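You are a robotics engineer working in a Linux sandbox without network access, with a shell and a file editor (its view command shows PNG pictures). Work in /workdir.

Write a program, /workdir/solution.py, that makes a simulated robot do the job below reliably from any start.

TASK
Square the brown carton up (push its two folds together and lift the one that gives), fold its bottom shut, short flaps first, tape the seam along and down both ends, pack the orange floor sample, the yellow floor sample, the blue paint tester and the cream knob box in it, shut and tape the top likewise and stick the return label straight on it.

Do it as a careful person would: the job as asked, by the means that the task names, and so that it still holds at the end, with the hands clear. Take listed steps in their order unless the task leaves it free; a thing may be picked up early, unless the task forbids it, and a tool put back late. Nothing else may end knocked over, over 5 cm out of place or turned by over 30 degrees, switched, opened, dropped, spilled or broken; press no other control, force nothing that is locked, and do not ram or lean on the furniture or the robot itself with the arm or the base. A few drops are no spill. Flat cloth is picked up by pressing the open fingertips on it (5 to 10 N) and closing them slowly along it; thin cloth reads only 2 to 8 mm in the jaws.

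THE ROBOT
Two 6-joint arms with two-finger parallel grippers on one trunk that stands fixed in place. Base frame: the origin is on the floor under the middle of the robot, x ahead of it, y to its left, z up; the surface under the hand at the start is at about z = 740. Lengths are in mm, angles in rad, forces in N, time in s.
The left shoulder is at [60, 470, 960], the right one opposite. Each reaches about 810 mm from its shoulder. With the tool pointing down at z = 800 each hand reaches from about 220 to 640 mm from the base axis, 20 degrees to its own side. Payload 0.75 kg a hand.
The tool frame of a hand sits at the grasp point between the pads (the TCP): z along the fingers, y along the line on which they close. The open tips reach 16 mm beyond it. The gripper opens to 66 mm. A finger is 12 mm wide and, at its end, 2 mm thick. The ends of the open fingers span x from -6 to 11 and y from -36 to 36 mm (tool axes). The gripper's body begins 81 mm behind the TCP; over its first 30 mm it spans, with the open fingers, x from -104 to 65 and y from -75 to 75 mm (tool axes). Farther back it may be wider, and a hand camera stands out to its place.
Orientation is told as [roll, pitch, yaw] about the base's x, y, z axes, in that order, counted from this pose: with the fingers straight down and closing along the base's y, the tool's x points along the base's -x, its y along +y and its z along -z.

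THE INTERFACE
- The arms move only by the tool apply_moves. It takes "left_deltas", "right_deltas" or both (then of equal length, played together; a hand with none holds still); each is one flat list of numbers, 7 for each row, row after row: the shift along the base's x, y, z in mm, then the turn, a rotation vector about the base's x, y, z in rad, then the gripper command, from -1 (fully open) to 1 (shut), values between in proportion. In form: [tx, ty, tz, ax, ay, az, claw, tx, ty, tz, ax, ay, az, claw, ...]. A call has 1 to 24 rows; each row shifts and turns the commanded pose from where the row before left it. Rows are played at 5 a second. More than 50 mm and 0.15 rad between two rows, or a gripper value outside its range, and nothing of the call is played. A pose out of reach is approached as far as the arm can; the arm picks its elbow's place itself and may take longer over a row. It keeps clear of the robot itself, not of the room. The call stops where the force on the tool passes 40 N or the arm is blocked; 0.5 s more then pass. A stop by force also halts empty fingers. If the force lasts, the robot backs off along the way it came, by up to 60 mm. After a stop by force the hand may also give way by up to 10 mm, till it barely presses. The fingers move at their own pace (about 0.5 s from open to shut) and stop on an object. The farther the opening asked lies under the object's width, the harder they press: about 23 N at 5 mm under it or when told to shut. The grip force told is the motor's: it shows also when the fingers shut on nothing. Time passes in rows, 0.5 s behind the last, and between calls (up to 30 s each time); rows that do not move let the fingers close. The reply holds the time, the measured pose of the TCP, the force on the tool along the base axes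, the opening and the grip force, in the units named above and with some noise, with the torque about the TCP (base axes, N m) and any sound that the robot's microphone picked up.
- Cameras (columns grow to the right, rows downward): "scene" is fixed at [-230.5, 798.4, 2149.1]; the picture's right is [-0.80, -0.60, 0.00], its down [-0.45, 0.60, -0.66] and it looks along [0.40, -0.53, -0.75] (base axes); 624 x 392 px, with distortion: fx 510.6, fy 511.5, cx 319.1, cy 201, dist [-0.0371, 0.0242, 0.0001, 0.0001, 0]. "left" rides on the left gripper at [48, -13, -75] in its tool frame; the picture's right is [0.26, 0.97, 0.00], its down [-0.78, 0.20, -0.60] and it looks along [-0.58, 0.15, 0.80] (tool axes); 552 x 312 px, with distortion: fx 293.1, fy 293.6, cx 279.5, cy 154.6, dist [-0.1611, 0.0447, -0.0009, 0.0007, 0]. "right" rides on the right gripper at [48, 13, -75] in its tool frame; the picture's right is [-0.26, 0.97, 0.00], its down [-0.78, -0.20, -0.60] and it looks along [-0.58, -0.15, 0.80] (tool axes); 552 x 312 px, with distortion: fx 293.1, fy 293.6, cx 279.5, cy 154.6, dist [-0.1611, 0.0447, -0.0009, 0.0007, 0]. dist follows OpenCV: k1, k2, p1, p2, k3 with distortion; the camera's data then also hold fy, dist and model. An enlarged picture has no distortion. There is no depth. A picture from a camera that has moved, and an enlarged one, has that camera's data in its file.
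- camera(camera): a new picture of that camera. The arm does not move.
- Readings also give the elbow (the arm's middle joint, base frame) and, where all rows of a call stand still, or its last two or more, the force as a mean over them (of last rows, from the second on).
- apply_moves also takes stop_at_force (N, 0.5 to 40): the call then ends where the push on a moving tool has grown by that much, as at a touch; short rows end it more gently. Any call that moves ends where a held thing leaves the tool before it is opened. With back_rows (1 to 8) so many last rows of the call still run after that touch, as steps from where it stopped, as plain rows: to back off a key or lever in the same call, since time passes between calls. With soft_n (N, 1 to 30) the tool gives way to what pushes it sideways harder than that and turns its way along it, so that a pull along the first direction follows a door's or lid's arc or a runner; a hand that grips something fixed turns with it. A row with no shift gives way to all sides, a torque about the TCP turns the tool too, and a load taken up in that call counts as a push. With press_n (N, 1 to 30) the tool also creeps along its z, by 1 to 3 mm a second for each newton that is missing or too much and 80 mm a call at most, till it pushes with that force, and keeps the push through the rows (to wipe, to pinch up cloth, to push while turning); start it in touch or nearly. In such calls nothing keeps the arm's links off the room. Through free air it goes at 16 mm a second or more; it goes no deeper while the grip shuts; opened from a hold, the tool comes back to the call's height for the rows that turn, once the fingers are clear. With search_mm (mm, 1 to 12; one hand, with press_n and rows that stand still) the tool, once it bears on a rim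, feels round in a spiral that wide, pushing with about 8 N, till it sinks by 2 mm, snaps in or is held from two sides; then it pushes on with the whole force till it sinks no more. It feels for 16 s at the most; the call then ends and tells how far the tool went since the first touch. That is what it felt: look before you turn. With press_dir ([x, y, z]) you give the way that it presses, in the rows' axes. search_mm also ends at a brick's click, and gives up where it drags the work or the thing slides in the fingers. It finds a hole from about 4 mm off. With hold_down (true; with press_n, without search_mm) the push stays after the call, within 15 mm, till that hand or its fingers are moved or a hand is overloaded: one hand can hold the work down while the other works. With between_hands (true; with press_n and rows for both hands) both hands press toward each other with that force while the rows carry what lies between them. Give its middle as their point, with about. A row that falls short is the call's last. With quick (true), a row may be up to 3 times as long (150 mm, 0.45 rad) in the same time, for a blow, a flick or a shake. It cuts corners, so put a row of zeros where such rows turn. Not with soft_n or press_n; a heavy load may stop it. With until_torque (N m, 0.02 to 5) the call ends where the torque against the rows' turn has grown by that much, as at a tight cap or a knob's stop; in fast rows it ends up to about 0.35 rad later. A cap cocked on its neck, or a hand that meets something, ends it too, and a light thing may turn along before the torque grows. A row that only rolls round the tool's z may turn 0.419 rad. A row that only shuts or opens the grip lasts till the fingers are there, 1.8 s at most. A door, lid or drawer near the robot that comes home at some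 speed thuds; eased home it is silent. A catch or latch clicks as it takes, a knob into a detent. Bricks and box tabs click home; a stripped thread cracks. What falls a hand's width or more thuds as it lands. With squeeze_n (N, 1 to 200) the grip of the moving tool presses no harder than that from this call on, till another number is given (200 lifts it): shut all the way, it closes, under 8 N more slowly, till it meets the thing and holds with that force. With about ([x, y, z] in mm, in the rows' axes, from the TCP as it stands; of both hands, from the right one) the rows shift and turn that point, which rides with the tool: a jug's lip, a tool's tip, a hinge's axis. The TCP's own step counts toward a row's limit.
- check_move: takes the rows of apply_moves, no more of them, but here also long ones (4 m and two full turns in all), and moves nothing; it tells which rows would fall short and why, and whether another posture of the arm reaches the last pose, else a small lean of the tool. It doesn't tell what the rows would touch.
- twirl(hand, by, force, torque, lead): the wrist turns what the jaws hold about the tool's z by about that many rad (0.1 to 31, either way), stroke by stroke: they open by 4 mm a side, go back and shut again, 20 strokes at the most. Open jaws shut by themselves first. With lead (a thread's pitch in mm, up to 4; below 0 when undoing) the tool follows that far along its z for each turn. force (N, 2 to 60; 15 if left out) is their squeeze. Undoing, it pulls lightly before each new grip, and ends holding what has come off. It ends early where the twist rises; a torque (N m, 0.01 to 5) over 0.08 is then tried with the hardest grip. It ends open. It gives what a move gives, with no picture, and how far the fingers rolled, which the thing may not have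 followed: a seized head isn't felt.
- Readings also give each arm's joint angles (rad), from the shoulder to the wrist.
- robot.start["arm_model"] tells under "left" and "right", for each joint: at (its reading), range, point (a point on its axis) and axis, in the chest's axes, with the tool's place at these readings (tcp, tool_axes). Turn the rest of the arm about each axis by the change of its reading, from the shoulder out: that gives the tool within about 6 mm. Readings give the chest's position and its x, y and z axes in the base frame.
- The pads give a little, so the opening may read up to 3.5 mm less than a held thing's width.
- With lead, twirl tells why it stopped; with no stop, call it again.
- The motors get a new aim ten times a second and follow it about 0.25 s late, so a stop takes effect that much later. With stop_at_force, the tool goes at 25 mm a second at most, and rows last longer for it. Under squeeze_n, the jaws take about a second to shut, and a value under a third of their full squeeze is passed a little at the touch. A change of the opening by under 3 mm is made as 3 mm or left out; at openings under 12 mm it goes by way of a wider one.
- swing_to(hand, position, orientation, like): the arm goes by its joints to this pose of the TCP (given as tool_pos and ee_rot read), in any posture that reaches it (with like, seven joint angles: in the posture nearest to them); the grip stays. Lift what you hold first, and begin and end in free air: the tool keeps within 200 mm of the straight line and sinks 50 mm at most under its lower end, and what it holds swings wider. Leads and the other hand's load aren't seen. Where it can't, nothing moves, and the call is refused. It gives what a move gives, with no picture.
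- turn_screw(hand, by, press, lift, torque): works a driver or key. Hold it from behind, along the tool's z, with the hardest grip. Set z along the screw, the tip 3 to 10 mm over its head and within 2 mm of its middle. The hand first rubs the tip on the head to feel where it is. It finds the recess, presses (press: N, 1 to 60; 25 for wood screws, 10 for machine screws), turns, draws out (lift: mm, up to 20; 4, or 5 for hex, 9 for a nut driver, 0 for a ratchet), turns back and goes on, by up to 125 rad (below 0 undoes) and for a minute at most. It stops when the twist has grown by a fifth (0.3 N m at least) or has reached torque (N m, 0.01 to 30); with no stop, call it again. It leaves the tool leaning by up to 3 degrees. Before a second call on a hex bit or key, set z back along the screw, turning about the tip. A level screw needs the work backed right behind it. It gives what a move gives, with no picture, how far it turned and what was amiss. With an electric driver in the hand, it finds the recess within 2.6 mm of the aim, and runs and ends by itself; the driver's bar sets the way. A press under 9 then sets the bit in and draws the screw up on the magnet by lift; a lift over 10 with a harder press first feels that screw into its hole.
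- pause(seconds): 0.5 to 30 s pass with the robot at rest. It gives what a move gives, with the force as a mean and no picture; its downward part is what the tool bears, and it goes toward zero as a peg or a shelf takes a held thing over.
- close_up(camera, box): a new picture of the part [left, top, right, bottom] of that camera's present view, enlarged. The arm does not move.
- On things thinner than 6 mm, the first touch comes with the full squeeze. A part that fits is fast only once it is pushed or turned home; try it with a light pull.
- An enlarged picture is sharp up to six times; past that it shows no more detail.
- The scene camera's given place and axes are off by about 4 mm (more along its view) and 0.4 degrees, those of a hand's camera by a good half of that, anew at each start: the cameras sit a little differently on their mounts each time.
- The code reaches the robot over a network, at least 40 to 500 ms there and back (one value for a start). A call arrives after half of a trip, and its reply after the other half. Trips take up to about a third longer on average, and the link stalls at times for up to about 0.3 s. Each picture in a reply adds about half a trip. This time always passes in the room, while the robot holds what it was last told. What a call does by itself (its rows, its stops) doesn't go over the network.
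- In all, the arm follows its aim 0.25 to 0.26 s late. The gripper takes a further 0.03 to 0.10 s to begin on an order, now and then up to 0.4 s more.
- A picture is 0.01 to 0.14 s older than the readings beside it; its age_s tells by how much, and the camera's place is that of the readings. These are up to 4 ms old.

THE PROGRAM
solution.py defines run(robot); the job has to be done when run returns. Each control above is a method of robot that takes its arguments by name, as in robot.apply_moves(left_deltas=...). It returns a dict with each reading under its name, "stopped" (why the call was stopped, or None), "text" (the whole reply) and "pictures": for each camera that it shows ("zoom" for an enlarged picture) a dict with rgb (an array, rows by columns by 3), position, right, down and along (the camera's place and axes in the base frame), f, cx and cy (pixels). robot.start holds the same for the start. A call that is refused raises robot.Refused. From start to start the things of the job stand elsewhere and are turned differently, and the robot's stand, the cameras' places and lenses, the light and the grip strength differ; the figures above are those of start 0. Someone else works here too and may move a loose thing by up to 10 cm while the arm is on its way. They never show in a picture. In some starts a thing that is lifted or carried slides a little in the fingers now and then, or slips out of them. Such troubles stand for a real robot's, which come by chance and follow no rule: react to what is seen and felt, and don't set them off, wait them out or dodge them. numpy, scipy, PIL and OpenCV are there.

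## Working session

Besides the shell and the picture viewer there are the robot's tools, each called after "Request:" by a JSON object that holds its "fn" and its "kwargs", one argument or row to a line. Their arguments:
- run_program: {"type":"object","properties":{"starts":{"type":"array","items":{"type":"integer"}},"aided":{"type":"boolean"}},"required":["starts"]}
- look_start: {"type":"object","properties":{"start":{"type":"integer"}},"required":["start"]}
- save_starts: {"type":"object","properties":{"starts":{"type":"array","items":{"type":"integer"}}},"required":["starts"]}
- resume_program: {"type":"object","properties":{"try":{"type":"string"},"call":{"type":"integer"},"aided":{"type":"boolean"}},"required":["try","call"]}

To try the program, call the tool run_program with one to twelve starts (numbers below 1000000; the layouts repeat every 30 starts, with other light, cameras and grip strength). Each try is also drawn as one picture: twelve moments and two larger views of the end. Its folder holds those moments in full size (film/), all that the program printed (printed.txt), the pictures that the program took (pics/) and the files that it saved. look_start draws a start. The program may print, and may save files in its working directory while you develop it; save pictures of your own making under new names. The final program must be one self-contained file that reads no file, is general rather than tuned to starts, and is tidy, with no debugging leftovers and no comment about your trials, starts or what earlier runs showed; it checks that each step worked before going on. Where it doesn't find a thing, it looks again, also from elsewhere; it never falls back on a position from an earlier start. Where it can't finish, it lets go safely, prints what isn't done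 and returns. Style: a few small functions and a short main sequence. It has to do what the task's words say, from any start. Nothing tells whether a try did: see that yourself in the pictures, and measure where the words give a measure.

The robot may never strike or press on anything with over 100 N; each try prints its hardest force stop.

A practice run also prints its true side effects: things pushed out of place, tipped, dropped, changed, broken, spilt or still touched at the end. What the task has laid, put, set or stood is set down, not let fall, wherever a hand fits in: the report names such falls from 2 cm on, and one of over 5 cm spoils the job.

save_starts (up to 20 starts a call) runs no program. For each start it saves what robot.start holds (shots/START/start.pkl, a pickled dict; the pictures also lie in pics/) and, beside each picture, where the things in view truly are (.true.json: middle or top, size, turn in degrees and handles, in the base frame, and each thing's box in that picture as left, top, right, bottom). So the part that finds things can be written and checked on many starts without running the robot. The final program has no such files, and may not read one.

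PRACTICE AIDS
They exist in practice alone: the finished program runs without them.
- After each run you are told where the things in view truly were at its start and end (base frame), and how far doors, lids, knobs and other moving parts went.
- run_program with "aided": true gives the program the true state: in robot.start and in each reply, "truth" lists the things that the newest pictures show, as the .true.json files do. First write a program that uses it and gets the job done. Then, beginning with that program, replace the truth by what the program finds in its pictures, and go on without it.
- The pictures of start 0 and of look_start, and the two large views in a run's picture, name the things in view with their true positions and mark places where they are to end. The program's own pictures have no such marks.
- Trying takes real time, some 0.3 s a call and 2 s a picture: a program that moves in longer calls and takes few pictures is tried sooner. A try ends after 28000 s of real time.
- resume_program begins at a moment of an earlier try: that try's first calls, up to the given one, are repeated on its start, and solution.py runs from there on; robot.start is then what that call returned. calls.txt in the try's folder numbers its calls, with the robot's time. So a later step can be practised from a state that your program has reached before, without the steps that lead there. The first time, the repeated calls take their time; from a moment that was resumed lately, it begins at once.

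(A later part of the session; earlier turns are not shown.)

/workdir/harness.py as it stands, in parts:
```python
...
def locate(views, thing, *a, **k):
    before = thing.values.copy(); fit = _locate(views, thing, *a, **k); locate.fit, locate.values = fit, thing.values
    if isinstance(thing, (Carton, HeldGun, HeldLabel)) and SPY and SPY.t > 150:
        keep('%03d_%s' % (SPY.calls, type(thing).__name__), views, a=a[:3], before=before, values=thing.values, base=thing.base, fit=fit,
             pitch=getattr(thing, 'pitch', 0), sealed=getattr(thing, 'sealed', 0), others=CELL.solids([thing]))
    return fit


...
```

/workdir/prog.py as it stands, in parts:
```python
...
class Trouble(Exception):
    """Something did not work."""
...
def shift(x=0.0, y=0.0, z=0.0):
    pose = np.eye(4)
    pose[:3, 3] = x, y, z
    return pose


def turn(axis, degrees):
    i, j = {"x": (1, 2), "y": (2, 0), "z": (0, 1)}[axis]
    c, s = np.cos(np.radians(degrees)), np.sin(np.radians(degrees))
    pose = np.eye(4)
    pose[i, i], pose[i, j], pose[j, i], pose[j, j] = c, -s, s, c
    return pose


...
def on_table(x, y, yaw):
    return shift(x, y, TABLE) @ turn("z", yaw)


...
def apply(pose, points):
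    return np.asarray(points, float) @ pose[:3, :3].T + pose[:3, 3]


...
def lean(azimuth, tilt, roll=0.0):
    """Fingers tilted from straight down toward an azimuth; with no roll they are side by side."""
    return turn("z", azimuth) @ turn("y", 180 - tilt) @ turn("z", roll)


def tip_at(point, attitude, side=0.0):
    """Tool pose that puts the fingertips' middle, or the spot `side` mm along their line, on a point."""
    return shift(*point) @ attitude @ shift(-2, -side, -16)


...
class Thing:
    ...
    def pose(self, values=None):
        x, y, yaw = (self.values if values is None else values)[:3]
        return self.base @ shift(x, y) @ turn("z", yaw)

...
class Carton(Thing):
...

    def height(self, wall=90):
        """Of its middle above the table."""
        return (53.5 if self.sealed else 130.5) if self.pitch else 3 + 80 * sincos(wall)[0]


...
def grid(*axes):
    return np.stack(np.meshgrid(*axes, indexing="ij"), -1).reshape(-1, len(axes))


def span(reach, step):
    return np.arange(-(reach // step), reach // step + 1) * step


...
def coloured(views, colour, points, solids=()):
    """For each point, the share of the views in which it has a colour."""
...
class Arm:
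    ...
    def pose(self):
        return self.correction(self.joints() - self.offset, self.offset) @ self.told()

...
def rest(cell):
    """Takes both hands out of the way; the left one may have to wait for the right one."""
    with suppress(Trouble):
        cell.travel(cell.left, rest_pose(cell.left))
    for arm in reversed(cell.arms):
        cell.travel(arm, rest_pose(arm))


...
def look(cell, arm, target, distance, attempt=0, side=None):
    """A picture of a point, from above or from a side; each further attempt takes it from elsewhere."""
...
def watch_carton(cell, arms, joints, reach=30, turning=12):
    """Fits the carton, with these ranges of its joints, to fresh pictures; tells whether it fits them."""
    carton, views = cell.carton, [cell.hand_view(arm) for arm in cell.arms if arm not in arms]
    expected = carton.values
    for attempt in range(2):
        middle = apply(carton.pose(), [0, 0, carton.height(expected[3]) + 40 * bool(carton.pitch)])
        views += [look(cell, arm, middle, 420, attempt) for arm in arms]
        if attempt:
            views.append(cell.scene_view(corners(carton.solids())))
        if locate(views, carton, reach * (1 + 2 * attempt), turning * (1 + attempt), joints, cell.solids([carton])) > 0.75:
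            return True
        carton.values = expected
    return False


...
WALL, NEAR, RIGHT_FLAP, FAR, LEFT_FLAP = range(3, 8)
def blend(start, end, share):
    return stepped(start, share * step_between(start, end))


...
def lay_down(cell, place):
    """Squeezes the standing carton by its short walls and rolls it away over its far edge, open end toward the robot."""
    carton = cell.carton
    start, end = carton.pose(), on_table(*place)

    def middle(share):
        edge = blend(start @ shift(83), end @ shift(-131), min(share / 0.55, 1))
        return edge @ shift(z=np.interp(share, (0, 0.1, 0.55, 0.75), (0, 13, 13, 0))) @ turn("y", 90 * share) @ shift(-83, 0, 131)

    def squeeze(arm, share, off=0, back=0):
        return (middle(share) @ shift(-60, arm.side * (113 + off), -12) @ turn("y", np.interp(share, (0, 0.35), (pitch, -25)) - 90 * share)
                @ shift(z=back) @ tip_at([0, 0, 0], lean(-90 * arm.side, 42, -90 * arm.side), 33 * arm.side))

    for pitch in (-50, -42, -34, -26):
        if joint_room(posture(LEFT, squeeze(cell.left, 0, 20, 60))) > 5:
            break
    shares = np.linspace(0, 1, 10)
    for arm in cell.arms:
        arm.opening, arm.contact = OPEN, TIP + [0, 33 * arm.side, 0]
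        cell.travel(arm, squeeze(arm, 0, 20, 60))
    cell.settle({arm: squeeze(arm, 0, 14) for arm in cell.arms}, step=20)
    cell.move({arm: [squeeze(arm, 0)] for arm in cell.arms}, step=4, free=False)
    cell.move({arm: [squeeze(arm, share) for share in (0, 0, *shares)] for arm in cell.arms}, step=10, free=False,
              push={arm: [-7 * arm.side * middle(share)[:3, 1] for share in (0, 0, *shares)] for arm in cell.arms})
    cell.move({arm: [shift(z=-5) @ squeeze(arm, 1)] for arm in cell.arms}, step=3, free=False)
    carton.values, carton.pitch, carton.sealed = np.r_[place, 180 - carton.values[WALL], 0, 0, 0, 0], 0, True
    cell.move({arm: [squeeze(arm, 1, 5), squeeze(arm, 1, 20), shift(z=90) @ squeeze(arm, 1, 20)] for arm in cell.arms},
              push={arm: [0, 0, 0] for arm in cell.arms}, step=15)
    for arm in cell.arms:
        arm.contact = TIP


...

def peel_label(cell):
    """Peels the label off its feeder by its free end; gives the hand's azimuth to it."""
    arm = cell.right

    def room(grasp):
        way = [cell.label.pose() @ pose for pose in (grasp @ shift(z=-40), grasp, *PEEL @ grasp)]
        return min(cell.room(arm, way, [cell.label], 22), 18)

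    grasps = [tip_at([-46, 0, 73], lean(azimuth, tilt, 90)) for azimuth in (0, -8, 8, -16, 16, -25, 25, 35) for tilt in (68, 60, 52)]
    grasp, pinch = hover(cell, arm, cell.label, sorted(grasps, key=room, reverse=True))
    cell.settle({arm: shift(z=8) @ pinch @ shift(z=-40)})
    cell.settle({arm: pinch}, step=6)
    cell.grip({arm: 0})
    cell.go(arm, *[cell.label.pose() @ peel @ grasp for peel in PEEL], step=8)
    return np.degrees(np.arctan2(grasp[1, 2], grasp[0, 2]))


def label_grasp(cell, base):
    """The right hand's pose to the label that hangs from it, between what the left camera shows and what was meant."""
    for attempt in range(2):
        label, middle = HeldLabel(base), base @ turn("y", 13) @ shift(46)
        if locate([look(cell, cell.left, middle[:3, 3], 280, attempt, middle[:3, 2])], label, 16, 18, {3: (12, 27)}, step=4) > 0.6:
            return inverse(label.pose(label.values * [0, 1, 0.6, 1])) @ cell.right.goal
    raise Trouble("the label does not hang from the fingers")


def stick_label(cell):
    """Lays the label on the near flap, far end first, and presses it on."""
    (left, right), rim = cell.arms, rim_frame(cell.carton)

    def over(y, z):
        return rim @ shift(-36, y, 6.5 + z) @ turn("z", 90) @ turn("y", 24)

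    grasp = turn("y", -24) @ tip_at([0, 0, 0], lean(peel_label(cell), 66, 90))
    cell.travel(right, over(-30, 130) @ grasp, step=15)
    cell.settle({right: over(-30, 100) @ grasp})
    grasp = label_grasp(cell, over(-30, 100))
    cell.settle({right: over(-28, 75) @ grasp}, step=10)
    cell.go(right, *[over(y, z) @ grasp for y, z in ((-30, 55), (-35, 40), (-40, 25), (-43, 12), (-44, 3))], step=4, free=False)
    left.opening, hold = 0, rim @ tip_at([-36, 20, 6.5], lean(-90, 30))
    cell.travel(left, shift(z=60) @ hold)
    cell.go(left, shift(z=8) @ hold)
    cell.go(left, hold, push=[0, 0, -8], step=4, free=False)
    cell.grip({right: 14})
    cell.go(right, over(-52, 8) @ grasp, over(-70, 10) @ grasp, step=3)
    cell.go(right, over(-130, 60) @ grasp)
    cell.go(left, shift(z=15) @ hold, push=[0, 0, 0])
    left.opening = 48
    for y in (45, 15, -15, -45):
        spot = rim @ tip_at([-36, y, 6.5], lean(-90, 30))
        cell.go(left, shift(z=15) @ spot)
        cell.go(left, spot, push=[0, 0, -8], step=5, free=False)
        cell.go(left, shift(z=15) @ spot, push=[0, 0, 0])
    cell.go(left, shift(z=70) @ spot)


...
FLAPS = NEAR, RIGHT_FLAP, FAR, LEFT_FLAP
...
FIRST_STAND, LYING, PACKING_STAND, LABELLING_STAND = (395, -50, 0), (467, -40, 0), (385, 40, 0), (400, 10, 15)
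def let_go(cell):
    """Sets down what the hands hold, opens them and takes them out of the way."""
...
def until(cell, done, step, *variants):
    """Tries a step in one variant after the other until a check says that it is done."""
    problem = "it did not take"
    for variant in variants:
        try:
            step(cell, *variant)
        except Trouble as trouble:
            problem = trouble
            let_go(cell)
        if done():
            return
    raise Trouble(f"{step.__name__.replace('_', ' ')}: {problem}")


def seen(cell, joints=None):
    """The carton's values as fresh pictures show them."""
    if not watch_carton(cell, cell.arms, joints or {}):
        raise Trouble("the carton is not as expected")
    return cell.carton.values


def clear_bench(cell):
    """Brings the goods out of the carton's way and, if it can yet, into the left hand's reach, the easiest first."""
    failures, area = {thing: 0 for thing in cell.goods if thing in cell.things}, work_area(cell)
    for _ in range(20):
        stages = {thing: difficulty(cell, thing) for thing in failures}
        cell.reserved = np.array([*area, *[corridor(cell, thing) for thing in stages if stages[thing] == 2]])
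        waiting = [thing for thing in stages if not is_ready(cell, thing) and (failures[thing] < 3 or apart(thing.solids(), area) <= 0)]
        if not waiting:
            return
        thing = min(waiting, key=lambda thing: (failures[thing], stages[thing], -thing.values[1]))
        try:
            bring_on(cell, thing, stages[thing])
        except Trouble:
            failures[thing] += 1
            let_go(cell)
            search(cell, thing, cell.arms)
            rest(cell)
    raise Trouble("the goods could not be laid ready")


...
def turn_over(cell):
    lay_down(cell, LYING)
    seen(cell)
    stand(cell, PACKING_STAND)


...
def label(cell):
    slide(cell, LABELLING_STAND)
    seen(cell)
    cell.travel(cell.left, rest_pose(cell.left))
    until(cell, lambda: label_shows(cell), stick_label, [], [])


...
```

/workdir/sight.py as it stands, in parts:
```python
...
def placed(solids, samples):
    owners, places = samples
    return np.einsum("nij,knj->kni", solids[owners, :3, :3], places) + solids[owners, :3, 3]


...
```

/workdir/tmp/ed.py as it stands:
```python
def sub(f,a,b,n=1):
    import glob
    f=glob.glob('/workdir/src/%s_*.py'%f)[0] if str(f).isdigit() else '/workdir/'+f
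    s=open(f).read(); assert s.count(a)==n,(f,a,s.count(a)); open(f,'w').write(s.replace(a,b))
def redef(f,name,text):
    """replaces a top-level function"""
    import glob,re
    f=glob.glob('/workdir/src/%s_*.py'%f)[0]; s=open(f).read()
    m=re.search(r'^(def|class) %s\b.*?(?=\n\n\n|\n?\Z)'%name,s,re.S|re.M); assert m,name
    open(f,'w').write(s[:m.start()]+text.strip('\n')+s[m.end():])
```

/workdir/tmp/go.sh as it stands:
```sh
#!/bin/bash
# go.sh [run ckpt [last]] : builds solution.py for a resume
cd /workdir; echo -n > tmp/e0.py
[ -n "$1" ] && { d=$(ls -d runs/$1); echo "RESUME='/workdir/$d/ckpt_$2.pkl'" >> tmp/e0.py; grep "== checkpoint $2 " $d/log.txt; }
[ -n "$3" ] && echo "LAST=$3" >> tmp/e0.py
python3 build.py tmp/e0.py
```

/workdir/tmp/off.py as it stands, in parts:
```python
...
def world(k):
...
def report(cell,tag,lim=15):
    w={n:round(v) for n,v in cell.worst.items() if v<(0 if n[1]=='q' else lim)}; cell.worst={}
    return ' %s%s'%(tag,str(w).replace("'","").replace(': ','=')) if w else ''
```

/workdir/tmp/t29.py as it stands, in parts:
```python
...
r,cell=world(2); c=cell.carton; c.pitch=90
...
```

View /workdir/tmp/a.png

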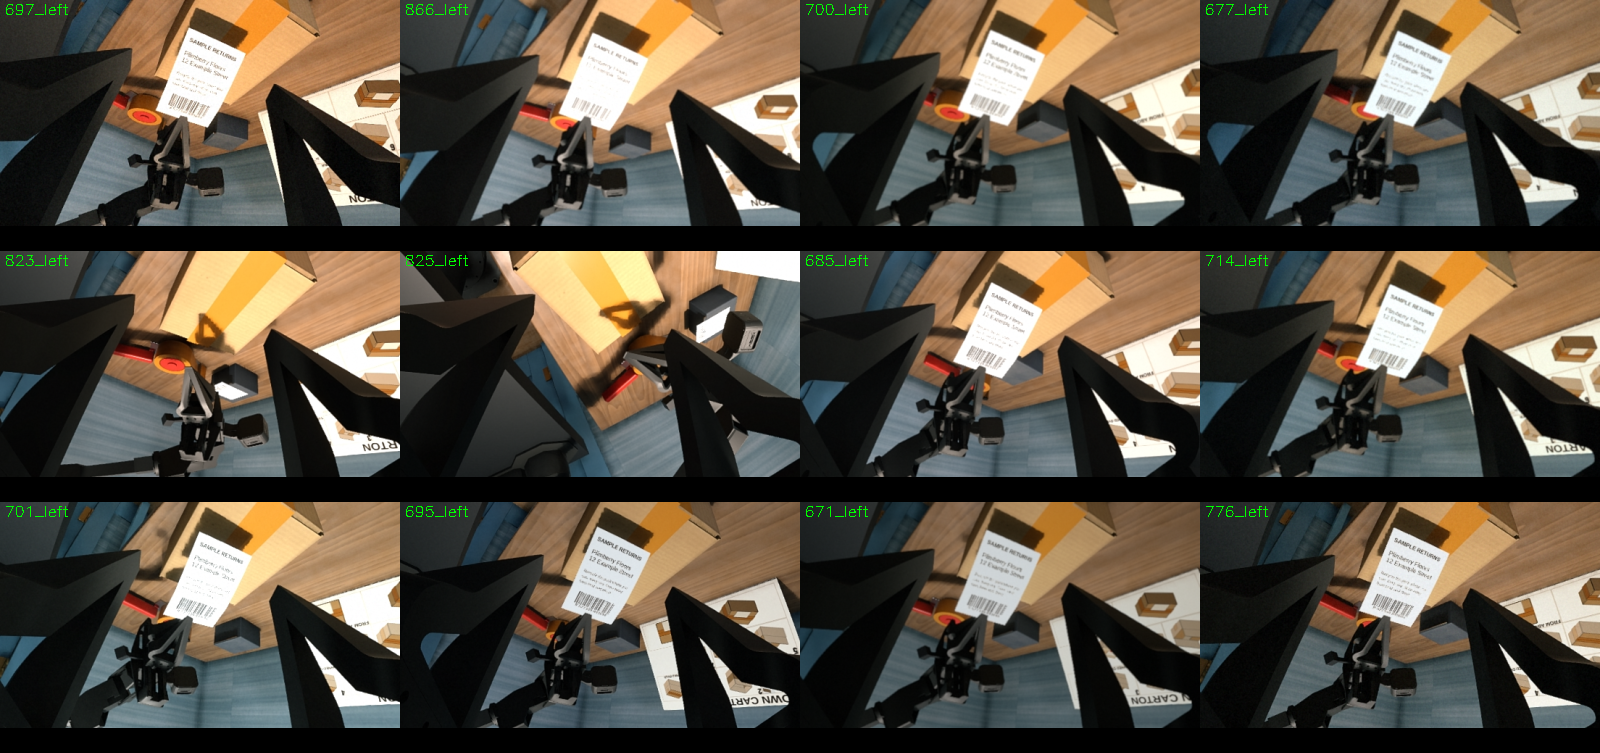

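View /workdir/tmp/b.png

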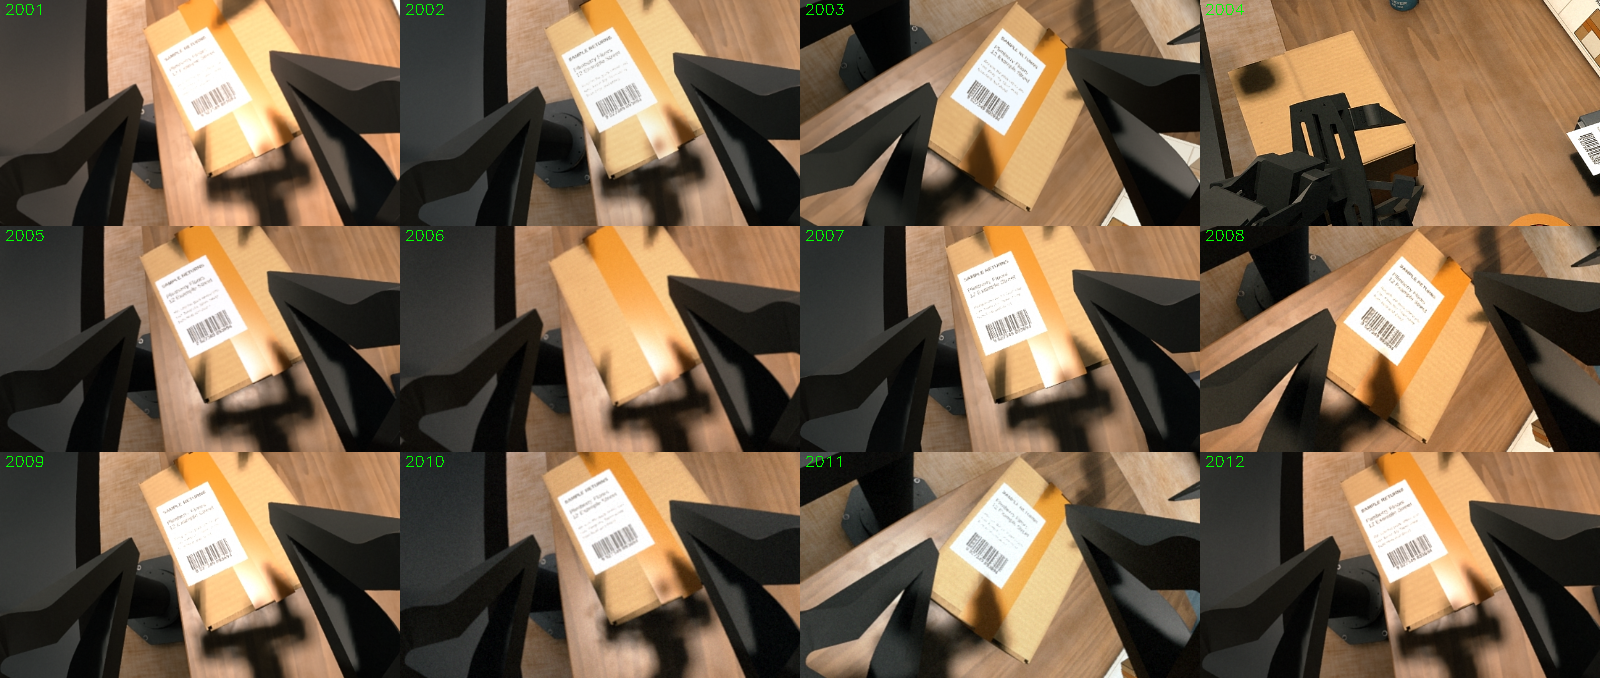

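```bash
cd /workdir; cp -r src tmp/src112; cd tmp; cat ed.py; cat > e113.py <<'EOF'
from ed import *
sub(2,'''    def height(self, wall=90):''','''    def placed(self, place, pitch):
        """Its values, its pitch and whether it is sealed, once it is brought to a place and a pitch."""
        if pitch < self.pitch:
            return np.r_[place, 180 - self.values[3], 0, 0, 0, 0], pitch, True
        return np.r_[place, self.values[3:]], pitch, self.sealed

    def height(self, wall=90):''')
sub(5,'reach * (1 + 2 * attempt)','reach * (1 + 3.5 * attempt)')
sub(6,'''    """Squeezes the standing carton by its short walls and rolls it away over its far edge, open end toward the robot."""
    carton = cell.carton
    start, end = carton.pose(), on_table(*place)

    def middle(share):
        edge = blend(start @ shift(83), end @ shift(-131), min(share / 0.55, 1))
        return edge @ shift(z=np.interp(share, (0, 0.1, 0.55, 0.75), (0, 13, 13, 0))) @ turn("y", 90 * share) @ shift(-83, 0, 131)

    def squeeze(arm, share, off=0, back=0):
        return (middle(share) @ shift(-60, arm.side * (113 + off), -12) @ turn("y", np.interp(share, (0, 0.35), (pitch, -25)) - 90 * share)
''','''    """Squeezes the carton by its short walls and takes it to a place; if it stands, it rolls away over its far edge."""
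    carton, rolled = cell.carton, 90 - cell.carton.pitch
    start, end = carton.pose() @ shift(-131 if rolled else 83), on_table(*place) @ shift(-131)

    def middle(share):
        edge = blend(start, end, min(share / 0.55, 1)) @ shift(z=np.interp(share, (0, 0.1, 0.55, 0.75), (0, 13, 13, 0)))
        return edge @ turn("y", rolled or 90 * share) @ shift(-83, 0, 131)

    def squeeze(arm, share, off=0, back=0):
        return (middle(share) @ shift(-60, arm.side * (113 + off), -12)
                @ turn("y", np.interp(share, (0, 0.35), (pitch, -25)) - (rolled or 90 * share))
''')
sub(6,'''    for pitch in (-50, -42, -34, -26):
''','''    for pitch in (-25,) if rolled else (-50, -42, -34, -26):
''')
sub(6,'carton.values, carton.pitch, carton.sealed = np.r_[place, 180 - carton.values[WALL], 0, 0, 0, 0], 0, True','carton.values, carton.pitch, carton.sealed = carton.placed(place, 0)')
redef(9,'stand','''def tip(cell, step, place, joints=None):
    """Stands the carton up or lays it down at a place. If it leaves the hands, it may have fallen either way."""
    carton, pitch = cell.carton, 90 - cell.carton.pitch
    states = carton.placed(carton.values[:3], carton.pitch), carton.placed(place, pitch)

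    def is_tipped():
        for state in sorted(states, key=lambda state: state[1] != carton.pitch):
            carton.values, carton.pitch, carton.sealed = map(copy, state)
            if watch_carton(cell, cell.arms, joints or {}):
                return carton.pitch == pitch and (pitch or (abs(carton.values[:3] - place) < [25, 40, 12]).all())
        raise Trouble("the carton is not as expected")

    until(cell, is_tipped, step, *[[place]] * 3)


def stand(cell, place):
    tip(cell, stand_up, place, {WALL: (80, 100), **{k: (-45 * (k == FAR) - 15, 20) for k in FLAPS}})
''')
sub(9,'''    lay_down(cell, LYING)
    seen(cell)
''','''    tip(cell, lay_down, LYING)
''')
sub(9,'stick_label, [], [])','stick_label, [0], [4], [7], [2])')
sub(9,'''    problem = "it did not take"
    for variant in variants:
        try:
            step(cell, *variant)
        except Trouble as trouble:
            problem = trouble
            let_go(cell)
        if done():
            return
    raise Trouble(f"{step.__name__.replace('_', ' ')}: {problem}")
''','''    name = step.__name__.replace("_", " ")
    for variant in variants:
        problem = "it did not take"
        try:
            step(cell, *variant)
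        except Trouble as trouble:
            problem = trouble
            let_go(cell)
        if done():
            return
        print(f"Not yet done, {name}: {problem}")
    raise Trouble(f"'{name}' failed each time")
''')
sub(9,'''        except Trouble:
            failures[thing] += 1
''','''        except Trouble as trouble:
            print(f"Not yet done, lay the {thing.name} ready: {trouble}")
            failures[thing] += 1
''')
sub(8,'''def peel_label(cell):
    """Peels the label off its feeder by its free end; gives the hand's azimuth to it."""''','''def peel_label(cell, deeper):
    """Peels the label off its feeder by its free end, reaching in further the more askew the hand is; gives its azimuth."""''')
sub(8,'''    grasps = [tip_at([-46, 0, 73], lean(azimuth, tilt, 90)) for azimuth in (0, -8, 8, -16, 16, -25, 25, 35) for tilt in (68, 60, 52)]
''','''    grasps = [tip_at([-46 + deeper + (68 - tilt + abs(azimuth)) / 8, 0, 73], lean(azimuth, tilt, 90))
              for azimuth in (0, -8, 8, -16, 16, -25, 25, 35) for tilt in (68, 60, 52)]
''')
sub(8,'''        if locate([look(cell, cell.left, middle[:3, 3], 280, attempt, middle[:3, 2])], label, 16, 18, {3: (12, 27)}, step=4) > 0.6:
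''','''        views = [look(cell, cell.left, middle[:3, 3], 280, attempt, middle[:3, 2])]
        if (coloured(views, "white", apply(middle, grid(span(24, 6), span(24, 6), [0]))).mean() > 0.15
                and locate(views, label, 16, 18, {3: (12, 27)}, step=4) > 0.6):
''')
sub(8,'def stick_label(cell):','def stick_label(cell, deeper):')
sub(8,'peel_label(cell), 66','peel_label(cell, deeper), 66')
EOF
python3 e113.py; cd ..; diff -r tmp/src112 src | grep -c '^[<>]'; python3 build.py; cat tmp/t29.py; cat build.py; ls; cat harness.py 2>/dev/null | head -150
```

```text
def sub(f,a,b,n=1):
    import glob
    f=glob.glob('/workdir/src/%s_*.py'%f)[0] if str(f).isdigit() else '/workdir/'+f
    s=open(f).read(); assert s.count(a)==n,(f,a,s.count(a)); open(f,'w').write(s.replace(a,b))
def redef(f,name,text):
    """replaces a top-level function"""
    import glob,re
    f=glob.glob('/workdir/src/%s_*.py'%f)[0]; s=open(f).read()
    m=re.search(r'^(def|class) %s\b.*?(?=\n\n\n|\n?\Z)'%name,s,re.S|re.M); assert m,name
    open(f,'w').write(s[:m.start()]+text.strip('\n')+s[m.end():])
75
from off import *
r,cell=world(2); c=cell.carton; c.pitch=90
for t,v in zip(cell.goods,((367,372,0),(549,328,90),(469,357,90),(667,220,0))): t.values[:]=v
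rest(cell)
for p in ((386,-82,47),(390,-52,53),(405,-72,56),(400,-80,60),(400,-50,62),(415,-100,55),(395,-70,35)):
    c.values[:]=*p,90,90,96,90,96; start,end=c.pose(),on_table(*LYING)
    def middle(share):
        edge = blend(start @ shift(83), end @ shift(-131), min(share / 0.55, 1))
        return edge @ shift(z=np.interp(share, (0, 0.1, 0.55, 0.75), (0, 13, 13, 0))) @ turn("y", 90 * share) @ shift(-83, 0, 131)
    out=[]
    for pitch in (-50,-42,-34,-26):
        def squeeze(arm, share, off=0, back=0):
            return (middle(share) @ shift(-60, arm.side * (113 + off), -12) @ turn("y", np.interp(share, (0, 0.35), (pitch, -25)) - 90 * share)
                @ shift(z=back) @ tip_at([0, 0, 0], lean(-90 * arm.side, 42, -90 * arm.side), 33 * arm.side))
        s=str(pitch)
        for arm in cell.arms:
            qs=[posture(arm.hand,P) for P in [squeeze(arm,0,20,60),*[squeeze(arm,x) for x in np.linspace(0,1,10)]]]
            jr=[joint_room(q) for q in qs]; k=np.argmin(jr); q=qs[k]; j=np.r_[q-JOINT_LOW,JOINT_HIGH-q,q[2]-CRANK-12,q[4]-4].argmin()
            s+=' %s:%.0f@%d/%d cl%.0f'%(arm.hand[0],min(jr),k,j,arm.clearance(qs,cell.fixtures([c])).min())
        out.append(s)
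    print(p,*out,sep=' | ')
"""build.py [final]: src/*.py -> prog.py, and solution.py (with the practice harness unless final)"""
import glob,sys
text=''.join(open(f).read() for f in sorted(glob.glob('/workdir/src/*.py')))
open('/workdir/prog.py','w').write(text)
if 'final' in sys.argv: open('/workdir/solution.py','w').write(text)
elif len(sys.argv)>1: open('/workdir/solution.py','w').write(text+'\n\n'+open('/workdir/harness.py').read()+'\n'+open(sys.argv[1]).read())
__pycache__
build.py
core.py
dev.py
fake.py
fake2.py
geo.py
harness.py
lib.py
pics
prog.py
runs
shots
sight.py
solution.py
src
src_bak14
src_bak15
start0
steps.py
tmp
# ================================================================ practice harness (not part of the final program)
import pickle, os, glob, sys, time, traceback
np.set_printoptions(precision=0, suppress=True, linewidth=200)
NAMES = {'label': 'return label', 'tape gun': 'red tape gun', 'orange sample': 'orange floor sample', 'yellow sample': 'yellow floor sample',
         'knob box': 'cream knob box', 'paint tester': 'blue paint tester'}
LOG = open('log.txt', 'w', buffering=1)
SPY = CELL = None
def log(*a): print('%d/%.0f' % (SPY.calls, SPY.t), *a, file=LOG)


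class Spy:
    def __init__(s, robot):
        s.robot, s.start, s.T, s.calls, s.t = robot, robot.start, {}, 0, robot.start.get('time_s', 0)
        s.Refused = robot.Refused; s.note(robot.start)

    def note(s, r):
        s.now = {t['name']: t for t in r.get('truth', [])}; s.T.update(s.now); s.t = r.get('time_s', s.t); return r

    def __getattr__(s, name):
        def call(**k):
            s.calls += 1; r = s.note(getattr(s.robot, name)(**k))
            if r.get('stopped'): log('!!', r['stopped'][:150], where())
            for line in r.get('text', '').split('\n'):
                if 'heard' in line and 'rip' not in line or 'out of reach' in line: log('  ~', line[:150], where())
            return r
        return call


def where():
    return [f'{f.name}:{f.lineno}' for f in traceback.extract_stack() if f.filename == __file__ and f.lineno < FIRST_LINE and f.name not in ('move', 'go', 'until', 'run')][-2:]
FIRST_LINE = open(__file__).read().split('# =========')[0].count('\n')


def state():
    c = SPY.T.get('brown carton', {})
    return '%s %s/%s ' % (np.array(c.get('centre', [])), c.get('yaw'), c.get('tilt')) + ' '.join(
        '%s:%.0f' % (''.join(w[0] for w in n[13:].split()), t['now']) for n, t in sorted(SPY.T.items()) if 'now' in t and abs(t['now']) > 0.9 and 'back wall' not in n and 'right wall' not in n)


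def true_values(th):
    t = SPY.T.get(NAMES[th.name])
    if not t: return np.zeros(3)
    P = on_table(*t['centre'][:2], t['yaw'] + 90 * (th.name == 'label')) @ (shift(38, 10) if 'gun' in th.name else np.eye(4))
    return np.r_[P[:2, 3], yaw_of(P)]


def miss(th):
    e = th.values[:3] - true_values(th); e[2] = (e[2] + 90) % 180 - 90 if th.turning else 0
    return e


def true_droop():
    g = SPY.T.get('red tape gun')
    if not g: return ''
    d = np.array(g['centre']) - g['handles'][0]; d = CELL.right.pose()[:3, :3].T @ d; return 'true %.0f' % np.degrees(np.arctan2(d[2], d[0]))


def hands():
    return ' '.join('%s err%s w%.0f' % (a.hand[0], (a.pose() - a.goal)[:3, 3], a.width()) for a in CELL.arms)


def traced(name, tell):
    f = globals()[name]
    def g(*a, **k):
        try: r = f(*a, **k)
        except Trouble as e: log(name, 'TROUBLE', e); raise
        log(name, *tell(r, *a)); return r
    g.__name__ = name; globals()[name] = g


def shot(tag, *cams):
    """extra pictures, kept with their calibrated poses"""
    c = CELL.carton; box = corners(np.array([c.pose() @ upright(0, 0, 330, 440, 0, 300)]))
    views = [CELL.scene_view(box) if cam == 'scene' else CELL.hand_view(getattr(CELL, cam)) for cam in cams]
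    for cam, v in zip(cams, views): cv2.imwrite('%03d_%s_%s.jpg' % (SPY.calls, tag, cam), v.rgb[:, :, ::-1])
    return views


def keep(name, views, **more):
    pickle.dump(([{k: v for k, v in view.__dict__.items() if k not in ('slopes', 'arm')} for view in views], dict(SPY.T), more), open(name + '.pkl', 'wb'))


_locate = locate
def locate(views, thing, *a, **k):
    before = thing.values.copy(); fit = _locate(views, thing, *a, **k); locate.fit, locate.values = fit, thing.values
    if isinstance(thing, (Carton, HeldGun, HeldLabel)) and SPY and SPY.t > 150:
        keep('%03d_%s' % (SPY.calls, type(thing).__name__), views, a=a[:3], before=before, values=thing.values, base=thing.base, fit=fit,
             pitch=getattr(thing, 'pitch', 0), sealed=getattr(thing, 'sealed', 0), others=CELL.solids([thing]))
    return fit


traced('watch_carton', lambda r, cell, *a: ('fit %.2f' % locate.fit, cell.carton.values, '|', state()))
traced('is_there', lambda r, cell, th, *a: (th.name, 'fit %.2f' % locate.fit, th.values, 'miss', miss(th)))
traced('pick_up', lambda r, cell, arm, th, *a: (th.name, hands()))
traced('set_down', lambda r, cell, arm, v: (v,))
traced('search', lambda r, cell, th, *a: (th.name, th.values, 'miss', miss(th)))
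traced('survey', lambda r, cell: (cell.errors[:2].round(1).tolist(), cell.carton.values[:3], *[miss(th) for th in cell.things[1:]]))
traced('measure_gun', lambda r, cell: ('droop %.0f' % r, 'grip %.1f' % cell.reply['right_grip_force'], cell.right.width(), true_droop()))
traced('tape_shows', lambda r, cell, *a: (''.join('.#'[int(x)] for x in r),))
traced('label_shows', lambda r, cell: (r, 'fit %.2f' % locate.fit, locate.values, SPY.T['return label'] if SPY.T else ''))
traced('release', lambda r, cell, arm, *a: ((arm.pose() - arm.goal)[:3, 3],))
traced('let_go', lambda r, cell: ())
_refine = refine
def refine(*a, **k):
    refine.last = _refine(*a, **k); return refine.last
traced('check_grasp', lambda r, cell, arm: ('fit %.2f' % refine.last[1], refine.last[0]))


def contents():
    c = SPY.T.get('brown carton')
    if not c: return ''
    P = inverse(on_table(*c['centre'][:2], c['yaw'] + 90) @ shift(-81.5))
    return ' '.join('%s%s/%.0f/%s' % (n[0], apply(P, SPY.T[NAMES[n]]['centre']), (SPY.T[NAMES[n]]['yaw'] - c['yaw'] + 90) % 180 - 90, SPY.T[NAMES[n]].get('tilt')) for n in LANES)
traced('draw_near', lambda r, cell, arm, th: (th.name, th.values))
for _name in 'raise_flap lift_wall stand_up fold_short_flaps fold_long_flaps end_tape lay_down stow stick_label put_gun_back slide'.split():
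    traced(_name, lambda r, cell, *a, n=_name: (shot(n, 'scene') and '', r if r is not None else '', hands(), '|', state()))


ROLLS = 1
_go = Cell.go
def go(cell, arm, *poses, **k):
    r = _go(cell, arm, *poses, **k)
    if ROLLS and arm.load is cell.gun and k.get('push') is not None:
        heard = [l[7:] for l in cell.reply['text'].split('\n') if l.startswith('heard')]; rim = inverse(rim_frame(cell.carton)); true = ''
        for cam in ('right', 'scene') if ROLLS > 1 else ():
            SPY.camera(camera=cam); g = SPY.now.get('red tape gun')
            if g:
                c = np.array(g['centre']); d = c - g['handles'][0]; d /= np.linalg.norm(d); z = (arm.pose() @ inverse(arm.grasp))[:3, 2]; z = z - d * (z @ d)
                true = apply(rim @ pose_of(c, np.column_stack([d, np.cross(z, d), z])) @ turn('z', -10.3), [141, -49.5, 0]); break
        if ROLLS > 1 and len(true):
            c = apply(rim, SPY.T['brown carton']['centre']); true = true - [c[0] - 81.5 * np.sign(c[0]), c[1], 0]
        log('  roll', apply(rim @ arm.goal @ inverse(arm.grasp), ROLLER)[1:], 'read', apply(rim @ arm.pose() @ inverse(arm.grasp), ROLLER), true, np.array(cell.reply['right_force']) @ rim[:3, :3].T, 'w%.1f' % arm.width(), *heard)
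    return r
Cell.go = go


TRACE = open('trace.txt', 'w', buffering=1)
_move = Cell.move
def move(cell, paths, **k):
    try: return _move(cell, paths, **k)
    finally: print(SPY.calls, where(), *['%s err%s w%.1f F%s q%s' % (a.hand[0], (a.pose() - a.goal)[:3, 3], a.width(), np.array(cell.reply[a.hand + '_force']), a.joints()) for a in paths], '|', state(), file=TRACE)
Cell.move = move


def checkpoint(number):
    CELL.take(SPY.pause(seconds=0.5))
    plain = lambda o, *no: {k: v for k, v in o.__dict__.items() if k not in no}
    pickle.dump(dict(cell=plain(CELL, 'robot', 'reply', 'arms', 'left', 'right', 'carton', 'things', 'scene', 'label', 'gun', 'goods'), scene=plain(CELL.scene),
                     arms=[plain(a, 'reading', 'outline', 'load') for a in CELL.arms], calls=SPY.calls, number=number, T=SPY.T, loads=[a.load and a.load.name for a in CELL.arms],
                     things=[(plain(t, 'boxes'), t in CELL.things) for t in (CELL.carton, CELL.label, CELL.gun, *CELL.goods)]), open('ckpt_%s.pkl' % number, 'wb'))
```

```bash
cd /workdir; sed -n 150,220p harness.py; cat > tmp/t32.py <<'EOF'
from off import *
r,cell=world(24); c=cell.carton
for t,v in zip(cell.goods,((367,372,0),(549,328,90),(469,357,90),(667,220,0))): t.values[:]=v
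rest(cell)
for p,pitch in (((386,-82,47),90),((359,-42,5),0),((340,-60,15),0),((400,-20,-10),0),((540,-40,0),0),((330,-60,25),90),((310,-60,20),90)):
    c.values=np.r_[p,90,90*(pitch>0),90*(pitch>0),90*(pitch>0),90*(pitch>0)]; c.pitch=pitch; c.sealed=not pitch
    cell.worst={}
    try:
        lay_down(cell,LYING); print(p,pitch,'ok',c.values,c.pitch,c.sealed,report(cell,'',20))
    except Trouble as e: print(p,pitch,e,report(cell,'',20)); let_go(cell)
    rest(cell)
EOF
cd tmp; timeout 300 python3 t32.py; grep -H "== checkpoint \(6\|10\) " ../runs/111_*/log.txt | cut -c1-120; ls -d ../runs/1[01]*start{26,56,86,116}
```

```text
                     things=[(plain(t, 'boxes'), t in CELL.things) for t in (CELL.carton, CELL.label, CELL.gun, *CELL.goods)]), open('ckpt_%s.pkl' % number, 'wb'))
    log('== checkpoint', number, 'after', STEPS[number - 1][0] if isinstance(number, int) else '', contents() if number in (8, 9) and SPY.T else '')


def restore(path):
    d = pickle.load(open(path, 'rb')); cell = Cell.__new__(Cell); cell.__dict__.update(d['cell']); cell.robot, cell.reply = SPY, SPY.start
    cell.scene = View.__new__(View); cell.scene.__dict__.update(d['scene']); cell.arms = cell.left, cell.right = [Arm.__new__(Arm) for _ in HANDS]
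    for a, v in zip(cell.arms, d['arms']):
        a.__dict__.update(v); a.reading, a.load = SPY.start, None; a.outline = Outline(a.solids(a.joints(), OPEN), 20)
    things = cell.carton, cell.label, cell.gun, *cell.goods = [Carton(), *make_things()]
    for t, (v, _) in zip(things, d['things']): t.values, t.base = v['values'], v['base']
    cell.carton.pitch, cell.carton.sealed = d['things'][0][0]['pitch'], d['things'][0][0]['sealed']
    cell.feeder_home = getattr(cell, 'feeder_home', None); cell.droop = getattr(cell, 'droop', 0); cell.gun_width = getattr(cell, 'gun_width', 22); cell.things = [t for t, (_, on) in zip(things, d['things']) if on]; SPY.calls, SPY.T = d['calls'], d['T']
    for a, name in zip(cell.arms, d.get('loads', ())): a.load = next((t for t in things if t.name == name), None)
    return cell, d['number']


def snap_before(name):
    f = globals()[name]
    def g(*a, **k):
        checkpoint(name + str(SPY.calls)); return f(*a, **k)
    g.__name__ = name; globals()[name] = g


def begin(robot):
    """resumes from the checkpoint whose time matches"""
    global SPY, CELL
    import resource, signal
    try: resource.setrlimit(resource.RLIMIT_CPU, (700, 710)); signal.alarm(4000)
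    except Exception as e: print('no watchdog', e)
    SPY = Spy(robot)
    CELL, first = restore(RESUME) if SPY.t > 1 else (Cell(SPY), 0)
    return CELL, first


RESUME, LAST = None, 99
def run(robot):
    cell, first = begin(robot)
    for number in range(first, min(len(STEPS), LAST)):
        try:
            STEPS[number][1](cell); checkpoint(number + 1)
        except Exception as e:
            log('STOP in', STEPS[number][0], repr(e), '' if isinstance(e, Trouble) else traceback.format_exc()[-700:]); print('STOP in', STEPS[number][0], e)
            try: shot('stop', 'scene'); let_go(cell)
            except Exception: log(traceback.format_exc())
            return
    print('done')
traced('label_grasp', lambda r, cell, *a: ('fit %.2f' % locate.fit, locate.values, SPY.T.get('return label', {}).get('yaw'), SPY.T.get('return label', {}).get('tilt')))
(386, -82, 47) 90 ok [467 -40   0  90   0   0   0   0] 0 True 
(359, -42, 5) 0 ok [467 -40   0  90   0   0   0   0] 0 True  {Lq4=-1}
(340, -60, 15) 0 ok [467 -40   0  90   0   0   0   0] 0 True 
(400, -20, -10) 0 ok [467 -40   0  90   0   0   0   0] 0 True 
(540, -40, 0) 0 ok [467 -40   0  90   0   0   0   0] 0 True 
(330, -60, 25) 90 ok [467 -40   0  90   0   0   0   0] 0 True 
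(310, -60, 20) 90 ok [467 -40   0  90   0   0   0   0] 0 True 
../runs/111_start102/log.txt:323/725 == checkpoint 6 after shut and tape the bottom 
../runs/111_start102/log.txt:595/1278 == checkpoint 10 after shut and tape the top 
../runs/111_start110/log.txt:291/684 == checkpoint 6 after shut and tape the bottom 
../runs/111_start110/log.txt:551/1216 == checkpoint 10 after shut and tape the top 
../runs/111_start115/log.txt:286/676 == checkpoint 6 after shut and tape the bottom 
../runs/111_start115/log.txt:583/1305 == checkpoint 10 after shut and tape the top 
../runs/111_start27/log.txt:383/925 == checkpoint 6 after shut and tape the bottom 
../runs/111_start27/log.txt:676/1542 == checkpoint 10 after shut and tape the top 
../runs/111_start57/log.txt:376/887 == checkpoint 6 after shut and tape the bottom 
../runs/111_start57/log.txt:778/1700 == checkpoint 10 after shut and tape the top 
../runs/111_start87/log.txt:360/918 == checkpoint 6 after shut and tape the bottom 
../runs/111_start87/log.txt:644/1550 == checkpoint 10 after shut and tape the top 
../runs/111_start91/log.txt:362/788 == checkpoint 6 after shut and tape the bottom 
../runs/111_start91/log.txt:631/1313 == checkpoint 10 after shut and tape the top 
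../runs/111_start92/log.txt:336/728 == checkpoint 6 after shut and tape the bottom 
../runs/111_start95/log.txt:339/755 == checkpoint 6 after shut and tape the bottom 
../runs/111_start95/log.txt:616/1297 == checkpoint 10 after shut and tape the top 
../runs/102_start26
ls: cannot access '../runs/1[01]*start56': No such file or directory
ls: cannot access '../runs/1[01]*start86': No such file or directory
ls: cannot access '../runs/1[01]*start116': No such file or directory
```

```bash
cd /workdir/tmp; python3 - <<'EOF'
from ed import *
sub(6,'for pitch in (-25,) if rolled else (-50, -42, -34, -26):','for pitch in (-50, -42, -34, -26):')
EOF
cd ..; python3 build.py; cd tmp; timeout 300 python3 t32.py; cd ..; tmp/go.sh 111_start110 6 7; cat >> solution.py <<'EOF'
_lay = lay_down
def lay_down(cell, place, first=[1]):
    if first and first.pop():
        _lay(cell, (362, -42, 4)); cell.carton.values[:3] = place
    else: _lay(cell, place)
EOF
```

```text
(386, -82, 47) 90 ok [467 -40   0  90   0   0   0   0] 0 True 
(359, -42, 5) 0 ok [467 -40   0  90   0   0   0   0] 0 True  {Lq4=-2, Lq5=-12}
(340, -60, 15) 0 ok [467 -40   0  90   0   0   0   0] 0 True  {Lq4=-2}
(400, -20, -10) 0 ok [467 -40   0  90   0   0   0   0] 0 True  {Rq5=-12, Rq3=-1}
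(540, -40, 0) 0 ok [467 -40   0  90   0   0   0   0] 0 True 
(330, -60, 25) 90 ok [467 -40   0  90   0   0   0   0] 0 True 
(310, -60, 20) 90 ok [467 -40   0  90   0   0   0   0] 0 True 
291/684 == checkpoint 6 after shut and tape the bottom 
```

Request:
{"fn": "resume_program", "kwargs": {
  "try": "111_start110",
  "call": 291,
  "aided": true
}}

```text
start 110: the program ran to its end; ended at 797 s after 51 calls; force stops 0; side effects: none; picture: runs/113_start110/film.png
truly, at the start (base frame, mm): brown carton middle [428.0, 70.0, 742.0], turned -90.0 degrees; orange floor sample middle [304.0, 298.0, 750.0], turned 29.0 degrees; brown carton inside top [383.0, 70.0, 823.0], turned -90.0 degrees; yellow floor sample middle [416.0, 275.0, 750.0], turned -92.0 degrees; blue paint tester middle [637.0, 248.0, 760.0], turned 18.0 degrees; cream knob box middle [484.0, 366.0, 759.0], turned -83.0 degrees; return label middle [648.0, -200.0, 815.0], turned -90.0 degrees; brown carton back bottom flap middle [337.0, -90.0, 751.0], turned to 0.0 degrees (shut 90.0, open 0.0); brown carton front bottom flap middle [337.0, 70.0, 742.0], turned to 0.0 degrees (shut 90.0, open 0.0); brown carton left bottom flap middle [341.0, 100.0, 748.0], turned to 0.0 degrees (shut 90.0, open 0.0); brown carton right bottom flap middle [341.0, -120.0, 745.0], turned to -0.0 degrees (shut 90.0, open 0.0); brown carton back wall middle [428.0, -90.0, 751.0], turned to 178.0 degrees (shut 90.0, open 0.0); brown carton left wall middle [428.0, 100.0, 748.0], turned to 2.0 degrees (shut 90.0, open 0.0); brown carton right wall middle [428.0, -120.0, 745.0], turned to 2.0 degrees (shut 90.0, open 0.0); brown carton left top flap middle [515.0, 100.0, 748.0], turned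 to 0.0 degrees (shut 90.0, open 0.0); brown carton back top flap middle [519.0, -90.0, 751.0], turned to 0.0 degrees (shut 90.0, open 0.0)
truly, at the end (base frame, mm): brown carton middle [425.0, -43.0, 905.0], turned -90.0 degrees; orange floor sample middle [595.0, 372.0, 750.0], turned 0.0 degrees; brown carton inside top [469.0, -43.0, 824.0], turned -90.0 degrees; yellow floor sample middle [372.0, 356.0, 750.0], turned 180.0 degrees; blue paint tester middle [637.0, 248.0, 760.0], turned 18.0 degrees; cream knob box middle [484.0, 366.0, 759.0], turned -83.0 degrees; return label middle [648.0, -200.0, 815.0], turned -90.0 degrees; brown carton right top flap middle [338.0, -153.0, 824.0], turned to 0.3 degrees (shut 90.0, open 0.0); red tape gun middle [449.0, -316.0, 769.0], turned 4.0 degrees; brown carton right wall middle [426.0, -152.0, 823.0], turned to 91.9 degrees (shut 90.0, open 0.0); brown carton front top flap middle [333.0, -44.0, 904.0], turned to 1.3 degrees (shut 90.0, open 0.0); brown carton left top flap middle [337.0, 71.0, 824.0], turned to -0.2 degrees (shut 90.0, open 0.0); brown carton left wall middle [424.0, 71.0, 824.0], turned to 91.9 degrees (shut 90.0, open 0.0)
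truly, parts that move: brown carton back bottom flap turns from 90 (shut) to 0 (open) degrees: 0 at the start, -84.7 to 90.4 on the way, 90.3 at the end; brown carton front bottom flap turns from 90 (shut) to 0 (open) degrees: 0 at the start, -0.1 to 90.5 on the way, 90.3 at the end; brown carton left bottom flap turns from 90 (shut) to 0 (open) degrees: 0 at the start, -13.3 to 166.9 on the way, 92.5 at the end; brown carton right bottom flap turns from 90 (shut) to 0 (open) degrees: -0 at the start, -8.2 to 167.1 on the way, 92.4 at the end; brown carton back wall turns from 90 (shut) to 0 (open) degrees: 178 at the start, 45 to 178 on the way, 88.1 at the end; brown carton left wall turns from 90 (shut) to 0 (open) degrees: 2 at the start, 2 to 135 on the way, 91.9 at the end; brown carton right wall turns from 90 (shut) to 0 (open) degrees: 2 at the start, 2 to 135 on the way, 91.9 at the end; brown carton left top flap turns from 90 (shut) to 0 (open) degrees: 0 at the start, -0.2 to 0 on the way, -0.2 at the end
Not yet done, lay down: it did not take
STOP in turn it over a move was stopped (out of reach)
```

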